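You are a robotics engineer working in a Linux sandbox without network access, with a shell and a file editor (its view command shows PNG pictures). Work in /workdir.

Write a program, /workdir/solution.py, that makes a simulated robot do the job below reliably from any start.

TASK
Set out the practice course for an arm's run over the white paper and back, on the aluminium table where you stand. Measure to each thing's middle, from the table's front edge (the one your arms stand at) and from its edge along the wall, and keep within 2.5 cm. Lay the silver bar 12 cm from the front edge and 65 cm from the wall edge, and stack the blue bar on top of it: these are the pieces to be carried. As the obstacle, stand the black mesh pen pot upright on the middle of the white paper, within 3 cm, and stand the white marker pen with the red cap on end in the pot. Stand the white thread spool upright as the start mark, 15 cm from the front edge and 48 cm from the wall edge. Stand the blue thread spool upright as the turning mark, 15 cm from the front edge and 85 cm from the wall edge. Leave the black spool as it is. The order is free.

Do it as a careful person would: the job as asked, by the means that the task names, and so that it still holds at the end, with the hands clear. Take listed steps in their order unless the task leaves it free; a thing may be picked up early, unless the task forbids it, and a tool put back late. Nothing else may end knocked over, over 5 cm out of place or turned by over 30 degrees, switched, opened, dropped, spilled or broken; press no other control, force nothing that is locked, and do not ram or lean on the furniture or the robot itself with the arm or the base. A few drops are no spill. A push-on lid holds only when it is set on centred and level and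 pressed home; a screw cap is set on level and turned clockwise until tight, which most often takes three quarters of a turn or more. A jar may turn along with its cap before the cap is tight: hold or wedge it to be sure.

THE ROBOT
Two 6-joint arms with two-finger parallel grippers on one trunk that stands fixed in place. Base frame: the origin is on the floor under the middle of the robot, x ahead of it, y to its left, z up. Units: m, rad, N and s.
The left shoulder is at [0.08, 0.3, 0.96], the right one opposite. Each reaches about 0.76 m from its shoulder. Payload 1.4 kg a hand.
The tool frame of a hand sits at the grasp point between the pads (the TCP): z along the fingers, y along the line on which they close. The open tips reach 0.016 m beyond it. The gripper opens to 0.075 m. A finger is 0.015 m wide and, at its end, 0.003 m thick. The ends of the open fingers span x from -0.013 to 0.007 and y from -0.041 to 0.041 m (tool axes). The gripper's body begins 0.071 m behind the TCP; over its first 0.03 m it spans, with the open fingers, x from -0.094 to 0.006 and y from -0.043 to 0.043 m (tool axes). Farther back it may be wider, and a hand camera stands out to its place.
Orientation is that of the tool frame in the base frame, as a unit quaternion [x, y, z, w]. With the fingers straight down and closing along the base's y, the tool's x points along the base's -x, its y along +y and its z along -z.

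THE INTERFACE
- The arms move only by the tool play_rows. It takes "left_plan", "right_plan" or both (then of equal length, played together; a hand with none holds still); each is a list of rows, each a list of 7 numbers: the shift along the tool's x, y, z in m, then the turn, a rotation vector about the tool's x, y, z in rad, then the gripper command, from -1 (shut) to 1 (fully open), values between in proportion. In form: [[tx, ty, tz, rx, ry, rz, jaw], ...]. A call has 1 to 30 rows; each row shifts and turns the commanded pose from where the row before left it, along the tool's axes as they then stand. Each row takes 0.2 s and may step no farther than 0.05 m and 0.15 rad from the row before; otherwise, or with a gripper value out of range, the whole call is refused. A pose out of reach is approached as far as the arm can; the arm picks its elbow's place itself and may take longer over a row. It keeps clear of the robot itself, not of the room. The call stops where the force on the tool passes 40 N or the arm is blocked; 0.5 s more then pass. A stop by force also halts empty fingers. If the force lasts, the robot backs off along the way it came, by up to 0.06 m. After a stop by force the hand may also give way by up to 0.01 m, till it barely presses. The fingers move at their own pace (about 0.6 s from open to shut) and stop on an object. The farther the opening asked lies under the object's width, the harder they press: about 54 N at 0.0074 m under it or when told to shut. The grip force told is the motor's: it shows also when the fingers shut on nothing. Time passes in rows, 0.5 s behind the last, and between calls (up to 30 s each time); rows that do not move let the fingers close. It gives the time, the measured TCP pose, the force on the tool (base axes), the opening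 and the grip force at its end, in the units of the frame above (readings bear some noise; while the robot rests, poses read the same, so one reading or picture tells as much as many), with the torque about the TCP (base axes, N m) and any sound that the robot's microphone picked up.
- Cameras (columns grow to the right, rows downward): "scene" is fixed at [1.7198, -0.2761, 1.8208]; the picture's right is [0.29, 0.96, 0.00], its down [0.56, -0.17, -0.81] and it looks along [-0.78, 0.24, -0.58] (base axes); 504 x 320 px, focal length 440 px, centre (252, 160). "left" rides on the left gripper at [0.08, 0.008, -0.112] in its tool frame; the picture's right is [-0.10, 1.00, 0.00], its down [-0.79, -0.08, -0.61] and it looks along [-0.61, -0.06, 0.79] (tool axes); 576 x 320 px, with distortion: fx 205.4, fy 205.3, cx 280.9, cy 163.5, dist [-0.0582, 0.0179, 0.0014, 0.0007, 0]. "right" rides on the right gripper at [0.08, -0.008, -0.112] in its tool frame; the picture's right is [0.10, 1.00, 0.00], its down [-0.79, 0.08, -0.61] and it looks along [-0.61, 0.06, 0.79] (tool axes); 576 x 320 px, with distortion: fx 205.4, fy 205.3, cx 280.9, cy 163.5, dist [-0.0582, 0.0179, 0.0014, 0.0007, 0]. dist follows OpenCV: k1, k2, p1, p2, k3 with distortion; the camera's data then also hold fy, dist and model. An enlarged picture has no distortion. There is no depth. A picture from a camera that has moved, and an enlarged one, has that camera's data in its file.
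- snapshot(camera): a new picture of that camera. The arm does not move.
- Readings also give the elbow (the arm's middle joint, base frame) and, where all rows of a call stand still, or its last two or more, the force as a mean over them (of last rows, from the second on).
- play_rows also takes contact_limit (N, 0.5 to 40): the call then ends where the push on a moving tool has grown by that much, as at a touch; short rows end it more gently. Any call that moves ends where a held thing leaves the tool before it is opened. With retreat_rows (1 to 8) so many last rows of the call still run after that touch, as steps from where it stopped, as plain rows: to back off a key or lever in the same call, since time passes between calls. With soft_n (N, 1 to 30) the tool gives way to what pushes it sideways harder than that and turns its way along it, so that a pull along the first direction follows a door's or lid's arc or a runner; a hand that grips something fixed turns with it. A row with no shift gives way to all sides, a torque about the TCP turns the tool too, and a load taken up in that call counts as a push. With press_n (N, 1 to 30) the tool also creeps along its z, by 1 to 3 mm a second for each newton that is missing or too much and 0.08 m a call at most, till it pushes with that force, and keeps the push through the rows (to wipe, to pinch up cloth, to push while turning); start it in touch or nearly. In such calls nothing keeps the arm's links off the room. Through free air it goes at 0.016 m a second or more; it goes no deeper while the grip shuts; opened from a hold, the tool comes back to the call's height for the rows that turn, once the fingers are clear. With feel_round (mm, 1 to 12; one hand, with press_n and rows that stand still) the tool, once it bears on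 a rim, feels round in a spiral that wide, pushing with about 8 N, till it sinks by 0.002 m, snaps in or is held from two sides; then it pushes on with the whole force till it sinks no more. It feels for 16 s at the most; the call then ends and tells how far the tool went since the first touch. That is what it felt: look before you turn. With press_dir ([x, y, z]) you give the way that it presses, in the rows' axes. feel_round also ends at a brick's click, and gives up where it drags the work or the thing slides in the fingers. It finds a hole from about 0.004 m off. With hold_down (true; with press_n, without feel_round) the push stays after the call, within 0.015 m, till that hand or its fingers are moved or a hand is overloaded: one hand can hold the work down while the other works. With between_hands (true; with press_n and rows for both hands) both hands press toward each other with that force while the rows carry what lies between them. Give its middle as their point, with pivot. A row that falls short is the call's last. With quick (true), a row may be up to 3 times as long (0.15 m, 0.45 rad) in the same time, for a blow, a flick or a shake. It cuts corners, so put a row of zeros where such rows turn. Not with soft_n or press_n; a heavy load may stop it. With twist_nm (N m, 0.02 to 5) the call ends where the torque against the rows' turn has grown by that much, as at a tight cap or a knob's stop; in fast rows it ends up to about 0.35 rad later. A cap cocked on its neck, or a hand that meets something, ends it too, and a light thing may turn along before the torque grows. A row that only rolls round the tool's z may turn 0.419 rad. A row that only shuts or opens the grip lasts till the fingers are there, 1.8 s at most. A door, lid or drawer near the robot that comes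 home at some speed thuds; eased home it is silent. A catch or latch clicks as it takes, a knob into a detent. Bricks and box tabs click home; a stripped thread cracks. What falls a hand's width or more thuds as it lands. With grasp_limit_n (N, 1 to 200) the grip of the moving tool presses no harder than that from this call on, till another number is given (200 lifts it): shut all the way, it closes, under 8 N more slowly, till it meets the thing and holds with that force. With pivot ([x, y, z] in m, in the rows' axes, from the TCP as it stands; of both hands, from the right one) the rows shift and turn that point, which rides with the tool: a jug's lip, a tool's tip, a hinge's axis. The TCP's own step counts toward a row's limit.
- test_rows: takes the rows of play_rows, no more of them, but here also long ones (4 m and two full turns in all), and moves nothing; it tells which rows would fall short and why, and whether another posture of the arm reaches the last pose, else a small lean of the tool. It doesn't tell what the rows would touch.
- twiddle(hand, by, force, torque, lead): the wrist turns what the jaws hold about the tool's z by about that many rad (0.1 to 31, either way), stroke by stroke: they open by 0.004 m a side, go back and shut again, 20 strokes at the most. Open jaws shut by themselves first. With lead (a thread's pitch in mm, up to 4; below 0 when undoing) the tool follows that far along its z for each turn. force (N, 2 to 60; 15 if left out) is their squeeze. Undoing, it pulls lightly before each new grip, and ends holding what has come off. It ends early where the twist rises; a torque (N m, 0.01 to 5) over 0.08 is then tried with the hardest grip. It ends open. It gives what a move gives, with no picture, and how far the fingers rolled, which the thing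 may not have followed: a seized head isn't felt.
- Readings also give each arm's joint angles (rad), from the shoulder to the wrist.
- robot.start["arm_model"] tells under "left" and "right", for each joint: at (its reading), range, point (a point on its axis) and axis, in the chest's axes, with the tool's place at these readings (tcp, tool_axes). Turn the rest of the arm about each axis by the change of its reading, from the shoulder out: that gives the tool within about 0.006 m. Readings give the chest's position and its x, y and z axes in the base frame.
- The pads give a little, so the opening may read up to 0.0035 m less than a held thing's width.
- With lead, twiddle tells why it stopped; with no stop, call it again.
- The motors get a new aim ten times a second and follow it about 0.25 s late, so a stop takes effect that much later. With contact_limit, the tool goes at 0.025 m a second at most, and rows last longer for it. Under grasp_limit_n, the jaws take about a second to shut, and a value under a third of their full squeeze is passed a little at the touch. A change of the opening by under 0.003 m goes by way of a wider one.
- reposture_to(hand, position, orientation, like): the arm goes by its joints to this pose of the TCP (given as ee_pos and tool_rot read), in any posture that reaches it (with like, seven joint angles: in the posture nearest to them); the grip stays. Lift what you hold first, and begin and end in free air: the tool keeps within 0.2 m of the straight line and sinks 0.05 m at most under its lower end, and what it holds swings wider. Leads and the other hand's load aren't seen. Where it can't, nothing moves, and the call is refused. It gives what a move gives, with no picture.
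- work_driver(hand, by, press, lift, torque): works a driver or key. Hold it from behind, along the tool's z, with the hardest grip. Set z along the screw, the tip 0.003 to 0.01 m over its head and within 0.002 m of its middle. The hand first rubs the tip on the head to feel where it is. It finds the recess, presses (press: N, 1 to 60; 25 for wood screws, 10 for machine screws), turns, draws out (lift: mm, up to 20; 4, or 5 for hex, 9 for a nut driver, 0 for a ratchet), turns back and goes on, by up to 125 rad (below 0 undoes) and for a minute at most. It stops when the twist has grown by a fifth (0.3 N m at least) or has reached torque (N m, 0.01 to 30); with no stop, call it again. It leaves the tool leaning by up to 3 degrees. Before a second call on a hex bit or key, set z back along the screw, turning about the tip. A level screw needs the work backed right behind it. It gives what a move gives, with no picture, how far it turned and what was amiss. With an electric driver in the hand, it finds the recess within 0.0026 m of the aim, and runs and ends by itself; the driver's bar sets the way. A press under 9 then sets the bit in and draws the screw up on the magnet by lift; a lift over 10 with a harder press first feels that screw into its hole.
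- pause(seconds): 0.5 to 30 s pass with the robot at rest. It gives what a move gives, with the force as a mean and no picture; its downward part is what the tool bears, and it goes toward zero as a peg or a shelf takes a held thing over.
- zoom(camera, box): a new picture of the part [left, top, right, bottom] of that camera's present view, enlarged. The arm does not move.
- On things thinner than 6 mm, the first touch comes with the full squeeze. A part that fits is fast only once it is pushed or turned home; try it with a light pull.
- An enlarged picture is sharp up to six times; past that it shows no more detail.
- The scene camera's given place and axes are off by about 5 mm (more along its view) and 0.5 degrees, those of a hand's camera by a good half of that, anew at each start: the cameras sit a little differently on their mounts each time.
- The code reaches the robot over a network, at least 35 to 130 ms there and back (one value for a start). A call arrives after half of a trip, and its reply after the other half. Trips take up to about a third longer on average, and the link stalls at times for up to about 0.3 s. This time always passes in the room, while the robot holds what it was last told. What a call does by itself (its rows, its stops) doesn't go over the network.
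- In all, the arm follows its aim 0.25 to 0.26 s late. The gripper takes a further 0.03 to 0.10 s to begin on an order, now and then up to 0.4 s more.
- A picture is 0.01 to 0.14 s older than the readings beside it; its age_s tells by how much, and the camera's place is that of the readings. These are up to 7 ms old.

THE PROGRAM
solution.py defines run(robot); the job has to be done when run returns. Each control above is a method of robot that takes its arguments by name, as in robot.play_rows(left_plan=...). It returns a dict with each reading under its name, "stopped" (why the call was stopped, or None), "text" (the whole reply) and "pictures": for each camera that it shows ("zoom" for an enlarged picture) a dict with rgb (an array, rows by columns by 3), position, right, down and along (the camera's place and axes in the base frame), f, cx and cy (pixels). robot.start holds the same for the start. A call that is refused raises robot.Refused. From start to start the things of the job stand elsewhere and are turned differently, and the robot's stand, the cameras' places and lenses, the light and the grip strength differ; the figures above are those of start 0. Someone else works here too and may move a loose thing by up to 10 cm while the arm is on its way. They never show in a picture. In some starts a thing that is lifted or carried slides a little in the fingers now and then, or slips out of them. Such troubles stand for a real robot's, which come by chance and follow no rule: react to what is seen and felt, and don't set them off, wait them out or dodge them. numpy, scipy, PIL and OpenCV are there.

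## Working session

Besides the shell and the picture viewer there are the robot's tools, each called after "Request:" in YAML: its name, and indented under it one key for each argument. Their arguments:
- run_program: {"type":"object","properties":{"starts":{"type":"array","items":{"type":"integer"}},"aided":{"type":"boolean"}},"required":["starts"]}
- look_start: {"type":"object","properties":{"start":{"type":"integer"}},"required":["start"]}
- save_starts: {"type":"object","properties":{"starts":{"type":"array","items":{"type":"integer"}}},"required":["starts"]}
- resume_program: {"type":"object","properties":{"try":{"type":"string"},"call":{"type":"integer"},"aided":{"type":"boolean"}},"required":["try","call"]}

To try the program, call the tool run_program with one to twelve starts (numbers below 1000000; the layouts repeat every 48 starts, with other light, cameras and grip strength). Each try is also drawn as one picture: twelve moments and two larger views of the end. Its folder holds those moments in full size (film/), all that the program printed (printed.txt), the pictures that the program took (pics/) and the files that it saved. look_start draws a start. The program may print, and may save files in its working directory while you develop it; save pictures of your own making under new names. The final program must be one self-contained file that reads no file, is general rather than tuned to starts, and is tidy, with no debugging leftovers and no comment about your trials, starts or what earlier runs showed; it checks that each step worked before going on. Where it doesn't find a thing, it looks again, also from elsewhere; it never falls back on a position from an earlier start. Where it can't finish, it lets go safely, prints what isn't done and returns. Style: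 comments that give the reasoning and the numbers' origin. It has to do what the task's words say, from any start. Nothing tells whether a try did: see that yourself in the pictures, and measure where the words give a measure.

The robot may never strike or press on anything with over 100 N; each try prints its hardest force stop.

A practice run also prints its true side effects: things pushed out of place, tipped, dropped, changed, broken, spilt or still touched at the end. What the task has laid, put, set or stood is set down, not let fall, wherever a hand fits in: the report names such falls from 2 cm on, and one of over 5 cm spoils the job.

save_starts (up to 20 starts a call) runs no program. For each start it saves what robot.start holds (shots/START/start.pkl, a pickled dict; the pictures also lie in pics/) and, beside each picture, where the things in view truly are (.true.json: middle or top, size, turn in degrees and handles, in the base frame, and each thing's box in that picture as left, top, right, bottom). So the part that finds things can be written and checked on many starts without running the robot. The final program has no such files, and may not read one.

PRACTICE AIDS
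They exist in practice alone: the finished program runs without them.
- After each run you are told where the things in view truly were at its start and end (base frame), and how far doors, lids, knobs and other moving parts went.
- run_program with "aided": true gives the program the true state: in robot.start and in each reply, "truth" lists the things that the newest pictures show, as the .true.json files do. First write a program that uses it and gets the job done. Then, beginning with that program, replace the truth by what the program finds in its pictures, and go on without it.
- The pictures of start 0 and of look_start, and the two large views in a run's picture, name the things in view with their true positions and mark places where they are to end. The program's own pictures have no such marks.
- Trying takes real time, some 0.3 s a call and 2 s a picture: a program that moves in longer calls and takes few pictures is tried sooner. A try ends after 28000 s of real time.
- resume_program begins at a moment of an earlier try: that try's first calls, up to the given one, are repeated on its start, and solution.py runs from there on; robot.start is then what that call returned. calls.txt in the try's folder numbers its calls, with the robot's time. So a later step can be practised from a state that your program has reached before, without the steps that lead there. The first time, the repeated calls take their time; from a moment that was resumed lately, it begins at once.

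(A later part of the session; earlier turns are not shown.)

Request:
run_program:
  starts: [244,256,269,245,249,261,248,246]
  aided: true

```text
start 244: the program ran to its end; ended at 613 s after 478 calls; force stops 0; side effects: none; picture: runs/027_start244/film.png
truly, at the start (base frame, m): raw aluminium bar middle [0.679, 0.007, 0.863], turned -87.0 degrees; aluminium table top top [0.822, 0.046, 0.85], turned -90.0 degrees; finished anodised bar middle [0.558, 0.302, 0.862], turned 63.0 degrees; pen pot middle [0.724, -0.278, 0.899], turned 180.0 degrees; sheet of paper middle [0.668, 0.002, 0.85]; marker pen middle [0.396, 0.226, 0.859], turned -64.0 degrees; part-used thread spool middle [0.409, -0.186, 0.895], turned -156.0 degrees; part-used thread spool middle [0.476, -0.367, 0.895], turned -55.0 degrees; thread spool middle [0.597, 0.395, 0.895], turned -90.0 degrees; computer plug middle [0.38, -0.65, 0.838], turned -90.0 degrees; power lead middle [0.586, -0.651, 0.836]
truly, at the end (base frame, m): raw aluminium bar middle [0.431, -0.004, 0.862], turned -91.0 degrees; aluminium table top top [0.822, 0.046, 0.85], turned -90.0 degrees; finished anodised bar middle [0.558, 0.302, 0.862], turned 63.0 degrees; pen pot middle [0.642, 0.025, 0.899], turned -55.0 degrees; sheet of paper middle [0.631, 0.028, 0.85]; marker pen middle [0.396, 0.226, 0.859], turned -64.0 degrees; part-used thread spool middle [0.409, -0.186, 0.895], turned -156.0 degrees; part-used thread spool middle [0.476, -0.367, 0.895], turned -55.0 degrees; computer plug middle [0.38, -0.65, 0.838], turned -90.0 degrees
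truly, parts that move: main switch turns from 0 (shut) to 90 (open) degrees: 90 at the start, 90 to 90 on the way, 90 at the end
Not in place: blue bar, white spool, pot, blue spool, marker

start 256: the program ran to its end; ended at 483 s after 375 calls; force stops 0; side effects: pen pot tipped; picture: runs/027_start256/film.png
truly, at the start (base frame, m): raw aluminium bar middle [0.677, 0.098, 0.863], turned -87.0 degrees; aluminium table top top [0.822, 0.146, 0.85], turned -90.0 degrees; finished anodised bar middle [0.554, 0.348, 0.862], turned -81.0 degrees; pen pot middle [0.722, -0.127, 0.899], turned 179.0 degrees; sheet of paper middle [0.668, 0.102, 0.85]; marker pen middle [0.47, 0.139, 0.859], turned -160.0 degrees; part-used thread spool middle [0.431, -0.091, 0.895], turned 133.0 degrees; part-used thread spool middle [0.46, -0.337, 0.895], turned -115.0 degrees; computer plug middle [0.38, -0.55, 0.838], turned -90.0 degrees; thread spool middle [0.597, 0.495, 0.895], turned -90.0 degrees; power lead middle [0.586, -0.551, 0.836]; keyboard lead middle [0.624, -0.603, 0.82]
truly, at the end (base frame, m): raw aluminium bar middle [0.431, 0.095, 0.862], turned -90.0 degrees; aluminium table top top [0.822, 0.146, 0.85], turned -90.0 degrees; finished anodised bar middle [0.554, 0.348, 0.862], turned -81.0 degrees; pen pot middle [0.624, 0.068, 0.89], turned 123.0 degrees; sheet of paper middle [0.641, 0.113, 0.85]; marker pen middle [0.429, 0.414, 0.859], turned 24.0 degrees; part-used thread spool middle [0.431, -0.091, 0.895], turned 133.0 degrees; part-used thread spool middle [0.46, -0.337, 0.895], turned -115.0 degrees; computer plug middle [0.38, -0.55, 0.838], turned -90.0 degrees
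truly, parts that move: main switch turns from 0 (shut) to 90 (open) degrees: 90 at the start, 90 to 90 on the way, 90 at the end
toppled
Not in place: blue bar, white spool, blue spool, marker

start 269: the program ran to its end; ended at 372 s after 292 calls; force stops 0; side effects: none; picture: runs/027_start269/film.png
truly, at the start (base frame, m): raw aluminium bar middle [0.665, 0.049, 0.863], turned -87.0 degrees; aluminium table top top [0.822, 0.096, 0.85], turned -90.0 degrees; finished anodised bar middle [0.592, 0.272, 0.862], turned 58.0 degrees; pen pot middle [0.604, -0.2, 0.899], turned 179.0 degrees; sheet of paper middle [0.668, 0.052, 0.85]; marker pen middle [0.419, 0.142, 0.859], turned 32.0 degrees; part-used thread spool middle [0.422, -0.067, 0.895], turned -139.0 degrees; part-used thread spool middle [0.48, -0.215, 0.895], turned -43.0 degrees; thread spool middle [0.597, 0.445, 0.895], turned -90.0 degrees; power lead middle [0.586, -0.601, 0.836]; keyboard lead middle [0.624, -0.653, 0.82]
truly, at the end (base frame, m): raw aluminium bar middle [0.429, 0.045, 0.862], turned -90.0 degrees; aluminium table top top [0.822, 0.096, 0.85], turned -90.0 degrees; finished anodised bar middle [0.592, 0.274, 0.862], turned 59.0 degrees; pen pot middle [0.599, 0.203, 0.91], turned 110.0 degrees; sheet of paper middle [0.664, 0.034, 0.85]; marker pen middle [0.419, 0.142, 0.859], turned 32.0 degrees; part-used thread spool middle [0.422, -0.067, 0.895], turned -139.0 degrees; part-used thread spool middle [0.48, -0.215, 0.895], turned -43.0 degrees; computer plug middle [0.38, -0.6, 0.838], turned -90.0 degrees
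truly, parts that move: main switch turns from 0 (shut) to 90 (open) degrees: 90 at the start, 90 to 90 on the way, 90 at the end
toppled otherwise
Not in place: blue bar, white spool, blue spool, marker

start 245: the program ran to its end; ended at 617 s after 470 calls; force stops 0; side effects: paper was pushed out of place; picture: runs/027_start245/film.png
truly, at the start (base frame, m): raw aluminium bar middle [0.676, 0.01, 0.863], turned -87.0 degrees; aluminium table top top [0.822, 0.046, 0.85], turned -90.0 degrees; finished anodised bar middle [0.575, 0.304, 0.862], turned 111.0 degrees; pen pot middle [0.643, -0.212, 0.899], turned -178.0 degrees; sheet of paper middle [0.668, 0.002, 0.85]; marker pen middle [0.427, 0.14, 0.859], turned 58.0 degrees; part-used thread spool middle [0.423, -0.143, 0.895], turned -49.0 degrees; part-used thread spool middle [0.442, -0.267, 0.895], turned -46.0 degrees; thread spool middle [0.597, 0.395, 0.895], turned -90.0 degrees; main switch middle [0.22, 0.48, 0.748], turned to 90.0 degrees (shut 0.0, open 90.0)
truly, at the end (base frame, m): raw aluminium bar middle [0.434, -0.003, 0.862], turned -91.0 degrees; aluminium table top top [0.822, 0.046, 0.85], turned -90.0 degrees; finished anodised bar middle [0.575, 0.304, 0.862], turned 111.0 degrees; pen pot middle [0.614, 0.024, 0.899], turned -120.0 degrees; sheet of paper middle [0.603, 0.015, 0.85]; marker pen middle [0.427, 0.14, 0.859], turned 58.0 degrees; part-used thread spool middle [0.423, -0.143, 0.895], turned -49.0 degrees; part-used thread spool middle [0.442, -0.267, 0.895], turned -46.0 degrees; main switch middle [0.22, 0.48, 0.748], turned to 90.0 degrees (shut 0.0, open 90.0); computer plug middle [0.38, -0.65, 0.838], turned -90.0 degrees
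truly, parts that move: main switch turns from 0 (shut) to 90 (open) degrees: 90 at the start, 90 to 90 on the way, 90 at the end
Not in place: blue bar, white spool, pot, blue spool, marker

start 249: the program ran to its end; ended at 614 s after 487 calls; force stops 0; side effects: none; picture: runs/027_start249/film.png
truly, at the start (base frame, m): raw aluminium bar middle [0.669, 0.098, 0.863], turned -87.0 degrees; aluminium table top top [0.822, 0.146, 0.85], turned -90.0 degrees; finished anodised bar middle [0.595, 0.355, 0.862], turned -77.0 degrees; pen pot middle [0.7, -0.131, 0.899], turned 107.0 degrees; sheet of paper middle [0.668, 0.102, 0.85]; marker pen middle [0.483, 0.167, 0.859], turned 19.0 degrees; part-used thread spool middle [0.405, -0.078, 0.895], turned -13.0 degrees; part-used thread spool middle [0.463, -0.167, 0.895], turned -42.0 degrees; computer plug middle [0.38, -0.55, 0.838], turned -90.0 degrees; thread spool middle [0.597, 0.495, 0.895], turned -90.0 degrees; power lead middle [0.586, -0.551, 0.836]; keyboard lead middle [0.624, -0.603, 0.82]
truly, at the end (base frame, m): raw aluminium bar middle [0.432, 0.097, 0.862], turned -89.0 degrees; aluminium table top top [0.822, 0.146, 0.85], turned -90.0 degrees; finished anodised bar middle [0.595, 0.355, 0.862], turned -77.0 degrees; pen pot middle [0.627, 0.086, 0.899], turned -164.0 degrees; sheet of paper middle [0.627, 0.08, 0.85]; marker pen middle [0.483, 0.167, 0.859], turned 19.0 degrees; part-used thread spool middle [0.405, -0.078, 0.895], turned -13.0 degrees; part-used thread spool middle [0.463, -0.167, 0.895], turned -42.0 degrees; computer plug middle [0.38, -0.55, 0.838], turned -90.0 degrees
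truly, parts that move: main switch turns from 0 (shut) to 90 (open) degrees: 90 at the start, 90 to 90 on the way, 90 at the end
Not in place: blue bar, white spool, pot, blue spool, marker

start 261: the program ran to its end; ended at 703 s after 527 calls; force stops 0; side effects: none; picture: runs/027_start261/film.png
truly, at the start (base frame, m): raw aluminium bar middle [0.676, 0.06, 0.863], turned -87.0 degrees; aluminium table top top [0.822, 0.096, 0.85], turned -90.0 degrees; finished anodised bar middle [0.618, 0.3, 0.862], turned -158.0 degrees; pen pot middle [0.693, -0.241, 0.899], turned 81.0 degrees; sheet of paper middle [0.668, 0.052, 0.85]; marker pen middle [0.432, 0.245, 0.859], turned 164.0 degrees; part-used thread spool middle [0.396, -0.072, 0.895], turned -42.0 degrees; part-used thread spool middle [0.463, -0.376, 0.895], turned 75.0 degrees; thread spool middle [0.597, 0.445, 0.895], turned -90.0 degrees; power lead middle [0.586, -0.601, 0.836]
truly, at the end (base frame, m): raw aluminium bar middle [0.43, 0.047, 0.862], turned -91.0 degrees; aluminium table top top [0.822, 0.096, 0.85], turned -90.0 degrees; finished anodised bar middle [0.618, 0.3, 0.862], turned -158.0 degrees; pen pot middle [0.658, 0.034, 0.899], turned 115.0 degrees; sheet of paper middle [0.651, 0.04, 0.85]; marker pen middle [0.432, 0.245, 0.859], turned 164.0 degrees; part-used thread spool middle [0.396, -0.072, 0.895], turned -42.0 degrees; part-used thread spool middle [0.463, -0.376, 0.895], turned 75.0 degrees; computer plug middle [0.38, -0.6, 0.838], turned -90.0 degrees; thread spool middle [0.597, 0.445, 0.895], turned -90.0 degrees
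truly, parts that move: main switch turns from 0 (shut) to 90 (open) degrees: 90 at the start, 90 to 90 on the way, 90 at the end
Not in place: blue bar, white spool, pot, blue spool, marker

start 248: the program ran to its end; ended at 617 s after 468 calls; force stops 0; side effects: none; picture: runs/027_start248/film.png
truly, at the start (base frame, m): raw aluminium bar middle [0.666, 0.099, 0.863], turned -87.0 degrees; aluminium table top top [0.822, 0.146, 0.85], turned -90.0 degrees; finished anodised bar middle [0.607, 0.369, 0.862], turned -19.0 degrees; pen pot middle [0.597, -0.18, 0.899], turned 0.0 degrees; sheet of paper middle [0.668, 0.102, 0.85]; marker pen middle [0.435, 0.181, 0.859], turned 158.0 degrees; part-used thread spool middle [0.396, -0.024, 0.895], turned -109.0 degrees; part-used thread spool middle [0.444, -0.296, 0.895], turned 43.0 degrees; thread spool middle [0.597, 0.495, 0.895], turned -90.0 degrees; power lead middle [0.586, -0.551, 0.836]; keyboard lead middle [0.624, -0.603, 0.82]
truly, at the end (base frame, m): raw aluminium bar middle [0.433, 0.095, 0.862], turned -90.0 degrees; aluminium table top top [0.822, 0.146, 0.85], turned -90.0 degrees; finished anodised bar middle [0.607, 0.369, 0.862], turned -19.0 degrees; pen pot middle [0.654, 0.074, 0.899], turned 79.0 degrees; sheet of paper middle [0.649, 0.079, 0.85]; marker pen middle [0.435, 0.181, 0.859], turned 158.0 degrees; part-used thread spool middle [0.396, -0.024, 0.895], turned -109.0 degrees; part-used thread spool middle [0.444, -0.296, 0.895], turned 43.0 degrees; computer plug middle [0.38, -0.55, 0.838], turned -90.0 degrees
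truly, parts that move: main switch turns from 0 (shut) to 90 (open) degrees: 90 at the start, 90 to 90 on the way, 90 at the end
Not in place: blue bar, white spool, pot, blue spool, marker

start 246: the program ran to its end; ended at 311 s after 245 calls; force stops 0; side effects: pen pot tipped; picture: runs/027_start246/film.png
truly, at the start (base frame, m): raw aluminium bar middle [0.663, 0.104, 0.863], turned -88.0 degrees; aluminium table top top [0.822, 0.146, 0.85], turned -90.0 degrees; finished anodised bar middle [0.608, 0.304, 0.862], turned 141.0 degrees; pen pot middle [0.681, -0.122, 0.899], turned -6.0 degrees; sheet of paper middle [0.668, 0.102, 0.85]; marker pen middle [0.473, 0.206, 0.859], turned -91.0 degrees; part-used thread spool middle [0.411, -0.128, 0.895], turned 35.0 degrees; part-used thread spool middle [0.467, -0.346, 0.895], turned -102.0 degrees; computer plug middle [0.38, -0.55, 0.838], turned -90.0 degrees; thread spool middle [0.597, 0.495, 0.895], turned -90.0 degrees; power lead middle [0.586, -0.551, 0.836]; keyboard lead middle [0.624, -0.603, 0.82]
truly, at the end (base frame, m): raw aluminium bar middle [0.43, 0.093, 0.862], turned -89.0 degrees; aluminium table top top [0.822, 0.146, 0.85], turned -90.0 degrees; finished anodised bar middle [0.608, 0.304, 0.863], turned 141.0 degrees; pen pot middle [0.704, 0.142, 0.89], turned -57.0 degrees; sheet of paper middle [0.667, 0.108, 0.85]; marker pen middle [0.473, 0.206, 0.859], turned -91.0 degrees; part-used thread spool middle [0.411, -0.128, 0.895], turned 35.0 degrees; part-used thread spool middle [0.467, -0.346, 0.895], turned -102.0 degrees; computer plug middle [0.38, -0.55, 0.838], turned -90.0 degrees
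truly, parts that move: main switch turns from 0 (shut) to 90 (open) degrees: 90 at the start, 90 to 90 on the way, 90 at the end
toppled
Not in place: blue bar, white spool, blue spool, marker
```

```bash
cd /workdir; for r in runs/027_*; do echo == $r; grep -E "#CYC|#hitch|#skip|#out|toppled" $r/dbg.txt | cut -c1-200; done
```

```text
== runs/027_start244
#CYC 0 r60/64 up0 w5.5 low-2 pot@(3,38)z-0 t5 sink3 cage(2,0)t0p(0,-1) open(0,0)t0p(0,0) rise(0,0)t0p(0,0) back(0,0)t0p(0,0)
#CYC 1 r60/64 up3 w1.7 low5 pot@(6,39)z-12 t0 sink0 cage(0,0)t0p(0,0) open(0,0)t0p(0,0) rise(0,0)t0p(0,0) back(0,0)t0p(0,0)
#CYC 2 r60/64 up6 w2.2 low-0 pot@(7,41)z-9 t3 sink-2 cage(2,-1)t0p(0,0) open(0,0)t0p(0,0) rise(0,0)t0p(0,0) back(0,0)t0p(0,0)
#CYC 3 r60/64 up0 w3.7 low1 pot@(5,42)z-3 t3 sink-0 cage(0,-1)t0p(-2,-4) open(0,0)t0p(0,0) rise(0,0)t0p(0,0) back(0,0)t0p(0,0)
#CYC 4 r55/59 up3 w6.3 low-7 pot@(1,38)z7 t5 sink1 cage(-1,-2)t0p(-3,-2) open(0,0)t0p(0,0) rise(0,0)t0p(0,0) back(0,0)t0p(0,0)
#CYC 5 r55/59 up6 w6.0 low-7 pot@(3,39)z3 t5 sink0 cage(-3,0)t0p(-4,0) open(0,0)t0p(0,0) rise(0,0)t0p(0,0) back(0,0)t0p(0,0)
#CYC 6 r55/59 up0 w5.6 low1 pot@(3,-33)z1 t5 sink0 cage(37,10)t26p(-2,0) open(4,9)t20p(0,-1) rise(-9,-1)t0p(-19,-4) back(0,0)t0p(0,0) KICK
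#CYC 7 r65/69 up3 w4.6 low-1 pot@(6,40)z-4 t5 sink3 cage(2,-1)t0p(-1,-3) open(0,0)t0p(0,0) rise(0,0)t0p(0,0) back(0,0)t0p(0,0)
#CYC 8 r50/54 up6 w4.7 low4 pot@(11,41)z-2 t10 sink-1 cage(0,-2)t0p(-6,-3) open(0,0)t0p(0,0) rise(0,0)t0p(0,0) back(0,0)t0p(0,0)
#CYC 9 r55/59 up0 w6.8 low-5 pot@(0,-36)z9 t6 sink-0 cage(-2,3)t0p(-5,4) open(0,0)t0p(0,0) rise(0,0)t0p(0,0) back(0,0)t0p(0,0)
#CYC 10 r55/59 up3 w5.5 low-2 pot@(5,39)z0 t4 sink-0 cage(0,-1)t0p(-2,-1) open(0,0)t0p(0,0) rise(0,0)t0p(0,0) back(0,0)t0p(0,0)
#CYC 11 r55/59 up6 w4.2 low0 pot@(7,-36)z-4 t5 sink0 cage(1,3)t0p(-2,3) open(0,0)t0p(0,0) rise(0,0)t0p(0,0) back(0,0)t0p(0,0)
== runs/027_start245
#CYC 0 r55/59 up0 w6.7 low-5 pot@(1,-34)z7 t6 sink0 cage(-5,1)t0p(-8,1) open(0,0)t0p(0,0) rise(0,0)t0p(0,0) back(0,0)t0p(0,0)
#CYC 1 r55/59 up3 w7.2 low-6 pot@(2,36)z4 t6 sink0 cage(2,-1)t0p(0,0) open(0,0)t0p(0,0) rise(0,0)t0p(0,0) back(0,0)t0p(0,0)
#CYC 2 r55/59 up6 w4.8 low-4 pot@(4,-35)z1 t5 sink1 cage(-1,2)t0p(-3,3) open(0,0)t0p(0,0) rise(0,0)t0p(0,0) back(0,0)t0p(0,0)
#CYC 3 r55/59 up0 w6.8 low-5 pot@(1,-35)z8 t6 sink0 cage(0,4)t0p(-4,2) open(0,0)t0p(0,0) rise(0,0)t0p(0,0) back(0,0)t0p(0,0)
#CYC 4 r50/54 up3 w5.3 low-3 pot@(2,38)z7 t7 sink-1 cage(-1,-2)t0p(-6,-3) open(0,0)t0p(0,0) rise(0,0)t0p(0,0) back(0,0)t0p(0,0)
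#CYC 5 r50/54 up6 w5.6 low-2 pot@(5,37)z1 t4 sink-2 cage(-11,-1)t0p(-7,-3) open(0,0)t0p(0,0) rise(0,0)t0p(0,0) back(0,0)t0p(0,0)
#CYC 6 r50/54 up0 w5.5 low1 pot@(2,39)z6 t5 sink-0 cage(0,-2)t0p(-2,-2) open(0,0)t0p(0,0) rise(0,0)t0p(0,0) back(0,0)t0p(0,0)
#CYC 7 r50/54 up3 w5.7 low-4 pot@(2,37)z6 t5 sink-1 cage(-1,-3)t0p(-2,-2) open(0,0)t0p(0,0) rise(0,0)t0p(0,0) back(0,0)t0p(0,0)
#CYC 8 r50/54 up6 w6.4 low-5 pot@(4,-35)z4 t5 sink-2 cage(-3,1)t0p(-4,1) open(0,0)t0p(0,0) rise(0,0)t0p(0,0) back(0,0)t0p(0,0)
#CYC 9 r50/54 up0 w6.4 low1 pot@(2,-34)z5 t4 sink1 cage(2,2)t0p(0,2) open(0,0)t0p(0,0) rise(0,0)t0p(0,0) back(0,0)t0p(0,0)
#CYC 10 r50/54 up3 w5.7 low1 pot@(5,-35)z1 t5 sink-1 cage(0,1)t0p(-2,2) open(0,0)t0p(0,0) rise(0,0)t0p(0,0) back(0,0)t0p(0,0)
#CYC 11 r50/54 up6 w5.1 low-2 pot@(5,-37)z2 t4 sink0 cage(0,2)t0p(-3,1) open(0,0)t0p(0,0) rise(0,0)t0p(0,0) back(0,0)t0p(0,0)
== runs/027_start246
#CYC 0 r70/74 up0 w6.1 low0 pot@(6,37)z-0 t8 sink0 cage(6,-2)t0p(-4,-8) open(0,0)t0p(0,0) rise(0,0)t0p(0,0) back(0,0)t0p(0,0)
#CYC 1 r70/74 up3 w5.2 low-0 pot@(17,38)z2 t16 sink2 cage(7,-4)t0p(-6,0) open(0,0)t0p(0,0) rise(0,0)t0p(0,0) back(0,0)t0p(0,0)
#hitch the right arm was stopped: stopped in row 7 (right hand): the held thing left the tool; the commanded pose is now the measured one
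#CYC 3 r68/72 up0 w6.2 low1 pot@(7,37)z-2 t7 sink2 cage(82,10)t90p(36,3) open(0,0)t90p(0,0) rise(0,0)t90p(0,0) back(0,0)t90p(0,0) KICK
toppled
== runs/027_start248
#CYC 0 r70/74 up0 w6.7 low-1 pot@(8,36)z3 t12 sink4 cage(1,-3)t0p(-4,1) open(0,0)t0p(0,0) rise(0,0)t0p(0,0) back(0,0)t0p(0,0)
#CYC 1 r70/74 up3 w5.6 low-3 pot@(2,38)z-3 t3 sink1 cage(0,0)t0p(-1,0) open(0,0)t0p(0,0) rise(0,0)t0p(0,0) back(0,0)t0p(0,0)
#CYC 2 r68/72 up6 w5.5 low-6 pot@(6,37)z-2 t5 sink1 cage(3,1)t0p(-1,-1) open(0,0)t0p(0,0) rise(0,0)t0p(0,0) back(0,0)t0p(0,0)
#CYC 3 r68/72 up0 w7.4 low-4 pot@(3,36)z4 t7 sink-1 cage(-2,-3)t0p(-3,-1) open(0,0)t0p(0,0) rise(0,0)t0p(0,0) back(0,0)t0p(0,0)
#CYC 4 r68/72 up3 w3.6 low1 pot@(9,-37)z-5 t5 sink2 cage(4,1)t0p(-1,1) open(0,0)t0p(0,0) rise(0,0)t0p(0,0) back(0,0)t0p(0,0)
#CYC 5 r68/72 up6 w2.1 low-1 pot@(10,35)z-7 t6 sink-0 cage(2,1)t0p(-1,0) open(0,0)t0p(0,0) rise(0,0)t0p(0,0) back(0,0)t0p(0,0)
#CYC 6 r68/72 up0 w6.2 low-2 pot@(4,38)z1 t6 sink1 cage(0,-1)t0p(-1,-2) open(0,0)t0p(0,0) rise(0,0)t0p(0,0) back(0,0)t0p(0,0)
#CYC 7 r65/69 up3 w2.9 low-1 pot@(7,-38)z-4 t5 sink1 cage(1,0)t0p(-1,2) open(0,0)t0p(0,0) rise(0,0)t0p(0,0) back(0,0)t0p(0,0)
#CYC 8 r65/69 up6 w2.1 low-1 pot@(9,35)z-7 t5 sink-0 cage(1,2)t0p(-1,0) open(0,0)t0p(0,0) rise(0,0)t0p(0,0) back(0,0)t0p(0,0)
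#CYC 9 r68/72 up0 w5.5 low-1 pot@(4,40)z-1 t5 sink0 cage(1,-3)t0p(-2,-2) open(0,0)t0p(0,0) rise(0,0)t0p(0,0) back(0,0)t0p(0,0)
#CYC 10 r65/69 up3 w6.3 low-5 pot@(5,-39)z1 t6 sink0 cage(-4,0)t0p(-6,0) open(0,0)t0p(0,0) rise(0,0)t0p(0,0) back(0,0)t0p(0,0)
#CYC 11 r65/69 up6 w2.1 low-2 pot@(8,35)z-7 t4 sink-0 cage(5,0)t0p(1,1) open(0,0)t0p(0,0) rise(0,0)t0p(0,0) back(0,0)t0p(0,0)
== runs/027_start249
#CYC 0 r70/74 up0 w6.0 low0 pot@(3,37)z-2 t5 sink3 cage(3,1)t0p(-1,0) open(0,0)t0p(0,0) rise(0,0)t0p(0,0) back(0,0)t0p(0,0)
#CYC 1 r70/74 up3 w8.3 low-5 pot@(0,35)z1 t6 sink-0 cage(2,0)t0p(-2,1) open(0,0)t0p(0,0) rise(0,0)t0p(0,0) back(0,0)t0p(0,0)
#CYC 2 r68/72 up6 w2.7 low1 pot@(11,35)z-9 t6 sink-0 cage(4,1)t0p(0,2) open(0,0)t0p(0,0) rise(0,0)t0p(0,0) back(0,0)t0p(0,0)
#CYC 3 r70/74 up0 w6.5 low-0 pot@(6,36)z1 t11 sink1 cage(6,-3)t0p(-1,1) open(0,0)t0p(0,0) rise(0,0)t0p(0,0) back(0,0)t0p(0,0)
#CYC 4 r70/74 up3 w8.3 low-4 pot@(2,34)z1 t8 sink0 cage(3,-1)t0p(-2,-1) open(0,0)t0p(0,0) rise(0,0)t0p(0,0) back(0,0)t0p(0,0)
#CYC 5 r68/72 up6 w3.3 low2 pot@(15,39)z-9 t8 sink0 cage(3,0)t0p(-1,1) open(0,0)t0p(0,0) rise(0,0)t0p(0,0) back(0,0)t0p(0,0)
#CYC 6 r68/72 up0 w6.0 low1 pot@(8,37)z-1 t7 sink1 cage(0,-1)t0p(-4,-3) open(0,0)t0p(0,0) rise(0,0)t0p(0,0) back(0,0)t0p(0,0)
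#CYC 7 r65/69 up3 w8.6 low-9 pot@(-1,32)z4 t6 sink0 cage(1,0)t0p(-1,0) open(0,0)t0p(0,0) rise(0,0)t0p(0,0) back(0,0)t0p(0,0)
#CYC 8 r60/64 up6 w2.0 low-0 pot@(7,-38)z-9 t3 sink-1 cage(2,-1)t0p(1,-1) open(0,0)t0p(0,0) rise(0,0)t0p(0,0) back(0,0)t0p(0,0)
#CYC 9 r60/64 up0 w4.8 low-1 pot@(4,38)z0 t5 sink1 cage(1,-3)t0p(-1,-3) open(0,0)t0p(0,0) rise(0,0)t0p(0,0) back(0,0)t0p(0,0)
#CYC 10 r60/64 up3 w5.8 low-6 pot@(4,37)z1 t5 sink1 cage(2,-2)t0p(2,-1) open(0,0)t0p(0,0) rise(0,0)t0p(0,0) back(0,0)t0p(0,0)
#CYC 11 r60/64 up6 w5.8 low-8 pot@(4,-35)z-0 t5 sink0 cage(2,1)t0p(0,1) open(0,0)t0p(0,0) rise(0,0)t0p(0,0) back(0,0)t0p(0,0)
== runs/027_start256
#CYC 0 r70/74 up0 w5.6 low2 pot@(4,36)z-3 t6 sink0 cage(3,-1)t0p(2,-1) open(0,0)t0p(0,0) rise(0,0)t0p(0,0) back(0,0)t0p(0,0)
#CYC 1 r70/74 up3 w5.9 low-2 pot@(3,37)z-2 t5 sink1 cage(2,-1)t0p(-1,-2) open(0,0)t0p(0,0) rise(0,0)t0p(0,0) back(0,0)t0p(0,0)
#CYC 2 r70/74 up6 w3.9 low-2 pot@(9,-41)z-5 t6 sink1 cage(1,4)t0p(-3,3) open(0,0)t0p(0,0) rise(0,0)t0p(0,0) back(0,0)t0p(0,0)
#CYC 3 r70/74 up0 w7.7 low1 pot@(2,34)z-1 t8 sink2 cage(4,-1)t0p(-1,-1) open(0,0)t0p(0,0) rise(0,0)t0p(0,0) back(0,0)t0p(0,0)
#CYC 4 r70/74 up3 w5.4 low-1 pot@(3,37)z-4 t4 sink0 cage(2,-1)t0p(-2,-1) open(0,0)t0p(0,0) rise(0,0)t0p(0,0) back(0,0)t0p(0,0)
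#CYC 5 r68/72 up6 w1.9 low2 pot@(14,35)z-11 t4 sink0 cage(-45,-1)t90p(-3,14) open(0,-1)t90p(0,0) rise(0,0)t90p(0,0) back(0,0)t90p(0,0) KICK
toppled
== runs/027_start261
#hitch the left arm was stopped: stopped in row 11 (left hand): the held thing left the tool; the commanded pose is now the measured one
#CYC 0 r65/69 up0 w6.9 low-5 pot@(3,35)z5 t8 sink1 cage(0,-2)t0p(-4,0) open(0,0)t0p(0,0) rise(0,0)t0p(0,0) back(0,0)t0p(0,0)
#CYC 1 r65/69 up3 w3.4 low-2 pot@(5,35)z-3 t4 sink-1 cage(1,-2)t0p(-1,-1) open(0,0)t0p(0,0) rise(0,0)t0p(0,0) back(0,0)t0p(0,0)
#CYC 2 r65/69 up6 w2.0 low2 pot@(8,36)z-10 t4 sink-0 cage(3,-1)t0p(0,1) open(0,0)t0p(0,0) rise(0,0)t0p(0,0) back(0,0)t0p(0,0)
#CYC 3 r65/69 up0 w8.0 low-6 pot@(0,-35)z5 t6 sink1 cage(0,2)t0p(-2,2) open(0,0)t0p(0,0) rise(0,0)t0p(0,0) back(0,0)t0p(0,0)
#CYC 4 r65/69 up3 w3.7 low-2 pot@(7,37)z-3 t4 sink0 cage(0,-1)t0p(-2,-3) open(0,0)t0p(0,0) rise(0,0)t0p(0,0) back(0,0)t0p(0,0)
#CYC 5 r65/69 up6 w2.0 low-2 pot@(9,-36)z-6 t5 sink-0 cage(-3,-1)t0p(-7,0) open(0,0)t0p(0,0) rise(0,0)t0p(0,0) back(0,0)t0p(0,0)
#CYC 6 r68/72 up0 w7.6 low-5 pot@(-1,33)z3 t5 sink1 cage(1,-2)t0p(-3,-1) open(0,0)t0p(0,0) rise(0,0)t0p(0,0) back(0,0)t0p(0,0)
#CYC 7 r65/69 up3 w4.0 low-3 pot@(5,-38)z-2 t5 sink1 cage(0,1)t0p(-1,2) open(0,0)t0p(0,0) rise(0,0)t0p(0,0) back(0,0)t0p(0,0)
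#CYC 8 r65/69 up6 w7.3 low-12 pot@(1,-36)z4 t5 sink0 cage(-2,1)t0p(-4,0) open(0,0)t0p(0,0) rise(0,0)t0p(0,0) back(0,0)t0p(0,0)
#CYC 9 r60/64 up0 w4.1 low1 pot@(9,38)z-1 t9 sink0 cage(0,-2)t0p(-5,-3) open(0,0)t0p(0,0) rise(0,0)t0p(0,0) back(0,0)t0p(0,0)
#CYC 10 r65/69 up3 w4.5 low-0 pot@(9,-40)z-4 t5 sink2 cage(2,2)t0p(-1,4) open(0,0)t0p(0,0) rise(0,0)t0p(0,0) back(0,0)t0p(0,0)
#CYC 11 r60/64 up6 w4.0 low-3 pot@(7,-40)z-5 t5 sink0 cage(0,2)t0p(-2,6) open(0,0)t0p(0,0) rise(0,0)t0p(0,0) back(0,0)t0p(0,0)
== runs/027_start269
#CYC 0 r68/72 up0 w5.4 low2 pot@(10,37)z2 t12 sink0 cage(1,-2)t0p(-8,1) open(0,0)t0p(0,0) rise(0,0)t0p(0,0) back(0,0)t0p(0,0)
#CYC 1 r68/72 up3 w4.1 low2 pot@(10,40)z-7 t6 sink0 cage(4,0)t0p(0,-1) open(0,0)t0p(0,0) rise(0,0)t0p(0,0) back(0,0)t0p(0,0)
#CYC 2 r65/69 up6 w2.7 low-2 pot@(6,42)z-6 t6 sink-0 cage(1,-3)t0p(-2,-5) open(0,0)t0p(0,0) rise(0,0)t0p(0,0) back(0,0)t0p(0,0)
#hitch the right arm was stopped: stopped in row 7 (right hand): the held thing left the tool; the commanded pose is now the measured one
#CYC 4 r65/69 up3 w3.9 low-2 pot@(6,40)z-3 t4 sink1 cage(1,0)t0p(-2,-1) open(0,0)t0p(0,0) rise(0,0)t0p(0,0) back(0,0)t0p(0,0)
#hitch the fingers closed to 0.000 m on the pot
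toppled otherwise
```

```bash
cd /workdir; ls dev/exp_pot*; for f in dev/exp_pot.py dev/exp_pot2.py dev/exp_pot3.py dev/exp_pot4.py; do echo "=== $f"; grep -nE "k%|grasp_limit|style|mode|kind" $f | cut -c1-220 | head -16; done; ls runs | cut -c1-3 | uniq -c | tr '\n' ' '
```

```text
dev/exp_pot.py
dev/exp_pot2.py
dev/exp_pot3.py
dev/exp_pot4.py
dev/exp_pot5.py
dev/exp_pot6.py
=== dev/exp_pot.py
22:        if k%5==0: P.arms=[self.arms[k//5%2]]
=== dev/exp_pot2.py
20:            self.set_fingers(arm,0.,grasp_limit_n=200); w=self.width(arm)
=== dev/exp_pot3.py
20:            self.set_fingers(arm,0.,grasp_limit_n=200); w=self.width(arm)
48:    self.reach(arm,raised(grasp,.015),CREEP,within=.004); w=self.width(arm); move=(0,.0002)[k%2]
58:            self.set_fingers(arm,0.,grasp_limit_n=lim); c,tilt=_pt(self,arm); print(f"#   RAMP lim {lim} w{1000*self.width(arm):.1f} g{self.readings[arm.side+'_grasp_force']} pot h{1000*(c[2]-.899):.0f} tilt {tilt}")
=== dev/exp_pot4.py
20:            self.set_fingers(arm,0.,grasp_limit_n=200); w=self.width(arm)
71:    lean=(0,0,4,4,0,0,8,8)[k%8]*DEG
75:    return f"lean {lean/DEG:.0f} "+(_lower1,_lower2)[k%2](self,arm,place)
      1 004       4 005       8 006      12 007       1 008       1 009      12 010       1 011      12 012      12 013      12 014       1 015       6 016       6 017      10 018       6 019       6 020       2 021       8 022      12 023      12 024      12 025      12 026       8 027 
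```

```bash
cd /workdir; sed -n 38,80p dev/exp_pot3.py | cut -c1-260; for b in 016 017 018 019 020; do echo == $b; cat runs/${b}_*/dbg.txt | grep -E "#CYC|RAMP" | wc -l; cat runs/${b}_*/dbg.txt | grep -E "#CYC|RAMP" | head -8 | cut -c1-220; done
```

```text
        try: self.carry_out(move)
        except Hitch as h: print('#hitch',h)
        self.withdraw(move.arm); self.survey()

def _rows(self,arm,ops,move=0.):
    t=self.readings['time']
    self.call('play_rows',**{arm.side+'_plan':[[0,0,move*(-1)**i,0,0,0,float(2*o/OPENING-1)] for i,o in enumerate(ops)]})
    c,tilt=_pt(self,arm)
    print(f"#   RAMP n{len(ops)} move {move} to {1000*ops[-1]:.1f}: w{1000*self.width(arm):.1f} g{self.readings[arm.side+'_grasp_force']} dt {self.readings['time']-t:.1f} pot h{1000*(c[2]-.899):.0f} tilt {tilt}")
def _test(self,arm,grasp,k):
    self.reach(arm,raised(grasp,.015),CREEP,within=.004); w=self.width(arm); move=(0,.0002)[k%2]
    _rows(self,arm,[0.])
    if k<2:
        _rows(self,arm,np.linspace(0,max(w-.002,.001),10),move)
        _rows(self,arm,np.linspace(w-.002,w,8),move)
        _rows(self,arm,np.linspace(w,w+.002,8),move)
    elif k<4:
        for o in np.arange(w-.004,w+.0035,.0007): _rows(self,arm,[max(o,0)]*2,move)
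    else:
        for lim in (12,5,2,1):
            self.set_fingers(arm,0.,grasp_limit_n=lim); c,tilt=_pt(self,arm); print(f"#   RAMP lim {lim} w{1000*self.width(arm):.1f} g{self.readings[arm.side+'_grasp_force']} pot h{1000*(c[2]-.899):.0f} tilt {tilt}")
def _work(self):
    GRIPS.clear(); self.get_bearings(); self.planner=Planner(self.arms,self.table,self.things)
    _cycles(self,'ramp',5,_test)
Worker.work=_work; _W['m']=None
_peek=lambda *a:None
== 016
109
#CYC 1 l y-8 t54 h92 low 1 rel [ -3. -37. -45.] tilt 1 paper [13. -8.] [ 8.  2. -5.]/0 [0. 0. 0.]/0 [0. 0. 0.]/0
#CYC 3 l y-20 t49 h88 low 2 rel [ -5. -38. -39.] tilt 1 paper [14. -4.] [-2.  2. -6.]/0 [0. 0. 0.]/0 [0. 0. 0.]/0
#CYC 4 l y-21 t42 h88 low -2 rel [  0.  35. -35.] tilt 4 paper [ 7. -7.] [ 1.  1. -3.]/0 [0. 0. 0.]/0 [0. 0. 0.]/0
#CYC 5 l y-20 t40 h88 low 0 rel [ -2.  34. -38.] tilt 2 paper [-3. 11.] [ 5. -1. -8.]/0 [0. 0. 0.]/0 [0. 0. 0.]/0
#CYC 6 r y36 t58 h92 low 3 rel [ -1. -35. -44.] tilt 3 paper [3. 8.] [ 1. -5. -2.]/0 [0. 0. 0.]/0 [0. 0. 0.]/0
#CYC 7 r y36 t56 h92 low -3 rel [ -4. -34. -39.] tilt 3 paper [-1.  6.] [-1. -2. -2.]/0 [0. 0. 0.]/0 [0. 0. 0.]/0
#CYC 8 r y20 t48 h88 low -6 rel [ -7.  36. -32.] tilt 1 paper [ -7. -14.] [ 0.  0. -1.]/0 [0. 0. 0.]/0 [0. 0. 0.]/0
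#CYC 9 r y50 t50 h88 low 2 rel [ -4. -35. -40.] tilt 2 paper [ -2. -10.] [ 1.  1. -1.]/0 [0. 0. 0.]/0 [0. 0. 0.]/0
== 017
150
#CYC 0 V0 l y-9 t53 h88 low 2 rel [  2. -40. -37.] tilt 9 paper [ 5. -7.] [0. 0. 0.]/9 [-3. -7. -5.]/0 [0. 0. 0.]/0 [0. 0. 0.]/0
#CYC 1 V1 l y-25 t51 h88 low 0 rel [ -1. -40. -36.] tilt 5 paper [-5. -9.] [0. 0. 0.]/5 [ 0. -1. -3.]/0 [0. 0. 0.]/0 [0. 0. 0.]/0
#CYC 2 V2 l y-24 t51 h88 low 2 rel [ -3. -40. -39.] tilt 1 paper [ 7. -8.] [ 0. -1. -1.]/0 [0. 0. 0.]/0 [0. 0. 0.]/0
#CYC 4 V1 l y-24 t66 h96 low 1 rel [  4. -40. -43.] tilt 9 paper [ 12. -25.] [0. 0. 0.]/9 [ 2.  0. -6.]/0 [0. 0. 0.]/0 [0. 0. 0.]/0
#CYC 6 V0 r y32 t66 h96 low 2 rel [ -0.  38. -47.] tilt 2 paper [15. 12.] [ 0.  0. -1.]/2 [ 0.  1. -1.]/0 [0. 0. 0.]/0 [0. 0. 0.]/0
#CYC 7 V1 r y32 t55 h92 low -3 rel [ -6. -31. -38.] tilt 1 paper [-1. -3.] [0. 0. 0.]/1 [ 9. 12. -6.]/0 [0. 0. 0.]/0 [0. 0. 0.]/0
#CYC 8 V2 r y17 t51 h88 low 3 rel [  1.  37. -37.] tilt 6 paper [5. 0.] [ 4.  3. -7.]/0 [0. 0. 0.]/0 [0. 0. 0.]/0
#CYC 9 V0 r y48 t51 h88 low 2 rel [ -3. -33. -40.] tilt 1 paper [-1. 19.] [1. 1. 1.]/2 [ 2.  1. -2.]/0 [0. 0. 0.]/0 [0. 0. 0.]/0
== 018
70
#CYC 0 l y-22 t57 h92 low 1 rel [ -1.  34. -42.] tilt 2 turn -95.0
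#CYC 1 l y-24 t58 h92 low 1 rel [  0.  37. -41.] tilt 5 turn -88.0
#CYC 2 l y-24 t55 h92 low 2 rel [ -2.  35. -42.] tilt 3 turn -86.0
#CYC 3 l y-24 t50 h88 low 1 rel [ -1. -41. -37.] tilt 3 turn -110.0
#CYC 4 l y-25 t50 h88 low 0 rel [  2. -39. -35.] tilt 6 turn -110.0
#CYC 5 r y32 t55 h92 low 3 rel [  2. -36. -45.] tilt 3 turn -117.0
#CYC 6 r y32 t50 h88 low 1 rel [ -5.  36. -38.] tilt 1 turn -80.0
#CYC 7 r y47 t45 h88 low -6 rel [ -4. -32. -32.] tilt 1 turn -85.0
== 019
0
== 020
0
```

```bash
cd /workdir; for b in 019 020 021 022; do echo == $b; ls -d runs/${b}_*|wc -l; cat runs/${b}_*/dbg.txt | grep -E "^#[A-Za-z ]" | grep -vE "MAP|MOVE" | wc -l;  done; cat runs/019_*/dbg.txt | grep -E "^#[A-Za-z ]" | grep -vE "MAP|MOVE"| head -12 | cut -c1-200;  cat runs/020_*/dbg.txt | grep -E "RAMP lim" | head -12 | cut -c1-200; cat runs/02[012]_*/dbg.txt | grep -E "RAMP n" | head -24 | cut -c1-200; sed -n 1,36p dev/exp_pot2.py | cut -c1-240 | tail -22
```

```text
== 019
6
108
== 020
6
136
== 021
2
84
== 022
8
186
# CYC bare-drop 0 r t30 w5.3 side1 height 9 tilt 2 d [ 0.  2. -9.] tilt 0 
# CYC bare-drop 1 r t30 w5.0 side1 height 8 tilt 2 d [-1.  3. -8.] tilt 0 
# CYC bare-drop 2 r t30 w4.3 side1 height 15 tilt 4 d [ -3.  -5. -15.] tilt 0 
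# CYC bare-drop 3 r t30 w5.1 side1 height 15 tilt 3 d [ -2.   4. -15.] tilt 0 
# CYC bare-drop 4 r t30 w4.6 side1 height 17 tilt 3 d [ -1.   6. -17.] tilt 0 
# CYC bare-drop 5 r t30 w5.5 side1 height 12 tilt 2 d [  0.   3. -12.] tilt 0 
# CYC bare-drop 6 r t30 w5.3 side1 height 9 tilt 2 d [ 7.  3. -9.] tilt 0 
# CYC bare-drop 7 r t30 w4.8 side1 height 6 tilt 1 d [-2.  1. -6.] tilt 0 
# CYC bare-drop 8 r t30 w5.2 side1 height 12 tilt 2 d [  2.   2. -12.] tilt 0 
# CYC bare-drop 9 r t30 w4.9 side1 height 13 tilt 2 d [  0.   3. -13.] tilt 0 
# CYC bare-drop 10 r t30 w5.2 side1 height 18 tilt 3 d [  0.   1. -18.] tilt 0 
# CYC bare-drop 11 r t30 w3.5 side1 height 6 tilt 3 d [ 0.  3. -6.] tilt 0 
#   RAMP n1 move 0.0 to 0.0: w6.6 g57.9 dt 0.9 pot h14 tilt 1
#   RAMP n10 move 0 to 4.6: w7.0 g23.7 dt 2.7 pot h12 tilt 1
#   RAMP n8 move 0 to 6.6: w7.4 g7.1 dt 2.4 pot h11 tilt 1
#   RAMP n8 move 0 to 8.6: w7.6 g0.1 dt 2.8 pot h0 tilt 0
#   RAMP n1 move 0.0 to 0.0: w5.9 g58.0 dt 0.8 pot h14 tilt 1
#   RAMP n10 move 0.0002 to 3.9: w5.9 g24.1 dt 2.8 pot h10 tilt 1
#   RAMP n8 move 0.0002 to 5.9: w6.6 g12.0 dt 2.3 pot h16 tilt 1
#   RAMP n8 move 0.0002 to 7.9: w8.7 g0.0 dt 3.3 pot h0 tilt 0
#   RAMP n1 move 0.0 to 0.0: w5.7 g57.7 dt 0.8 pot h7 tilt 1
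#   RAMP n2 move 0 to 1.7: w5.9 g35.6 dt 1.2 pot h7 tilt 1
#   RAMP n2 move 0 to 2.4: w6.0 g29.6 dt 1.1 pot h5 tilt 2
#   RAMP n2 move 0 to 3.1: w6.0 g28.9 dt 1.2 pot h5 tilt 2
#   RAMP n2 move 0 to 3.8: w5.6 g18.0 dt 1.2 pot h7 tilt 1
#   RAMP n2 move 0 to 4.5: w5.9 g11.9 dt 1.2 pot h7 tilt 1
#   RAMP n2 move 0 to 5.2: w5.9 g12.5 dt 1.1 pot h7 tilt 1
#   RAMP n2 move 0 to 5.9: w5.8 g1.0 dt 1.7 pot h0 tilt 0
#   RAMP n2 move 0 to 6.6: w5.8 g1.0 dt 1.2 pot h0 tilt 0
#   RAMP n2 move 0 to 7.3: w8.0 g0.1 dt 1.1 pot h0 tilt 0
#   RAMP n2 move 0 to 8.0: w8.0 g0.1 dt 1.2 pot h0 tilt 0
#   RAMP n2 move 0 to 8.7: w8.0 g0.0 dt 1.2 pot h0 tilt 0
#   RAMP n1 move 0.0 to 0.0: w6.1 g57.9 dt 0.8 pot h15 tilt 2
#   RAMP n2 move 0.0002 to 2.1: w6.2 g36.3 dt 1.2 pot h6 tilt 2
#   RAMP n2 move 0.0002 to 2.8: w6.2 g29.6 dt 1.2 pot h1 tilt 2
#   RAMP n2 move 0.0002 to 3.5: w6.3 g23.3 dt 1.3 pot h4 tilt 2
                if not ms: print('#out of reach'); return False
                move=ms[0]; arm=move.arm; self.openings[arm]=opening_for(pot); off=move.grasp-np.r_[pot.centre,0,0]
                self.travel(arm,backed(move.grasp)); self.reach(arm,backed(move.grasp,.4*BACK),CARRY,within=.004)
            grasp=np.r_[pot.centre,0,0]+off
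            self.reach(arm,grasp,CREEP,within=.004)
            self.set_fingers(arm,0.,grasp_limit_n=200); w=self.width(arm)
            note=act(self,arm,grasp,k)
        except Hitch as h: print('#hitch',h); self.let_go(arm,.034); self.withdraw(arm); return False
        c0,t0=_pt(self,arm); self.set_fingers(arm,opening_for(pot)); c,tilt=_pt(self,arm); d=1000*(c-c0)@turn(2,grasp[3])
        ev=np.hypot(*d[:2])>12 or tilt>5
        print(f"#{'EVENT' if ev else ''} CYC {tag} {k} {arm.side[0]} t{np.degrees(grasp[4]):.0f} w{1000*w:.1f} side{np.sign(-off[:3]@heading(grasp[3]+np.pi/2)):.0f} height {1000*(c0[2]-.899):.0f} tilt {t0} d {d.round()} tilt {tilt} {note or
        if ev:
            self.let_go(arm,.034); self.withdraw(arm); move=None; c,tilt=_pt(self)
            if tilt>20: print('toppled',tag); return False
    if move: self.let_go(arm,.034); self.withdraw(arm)
    self.things['pot']=resting('pot',c+bias,0.,STANDING)
    return True
def _drop(self,arm,grasp,k): self.reach(arm,raised(grasp,.011),CREEP,within=.004)
def _stay(self,arm,grasp,k): pass
def _job(self,names):
    for _ in range(6):
        move=self.planner.next_move(names)
```

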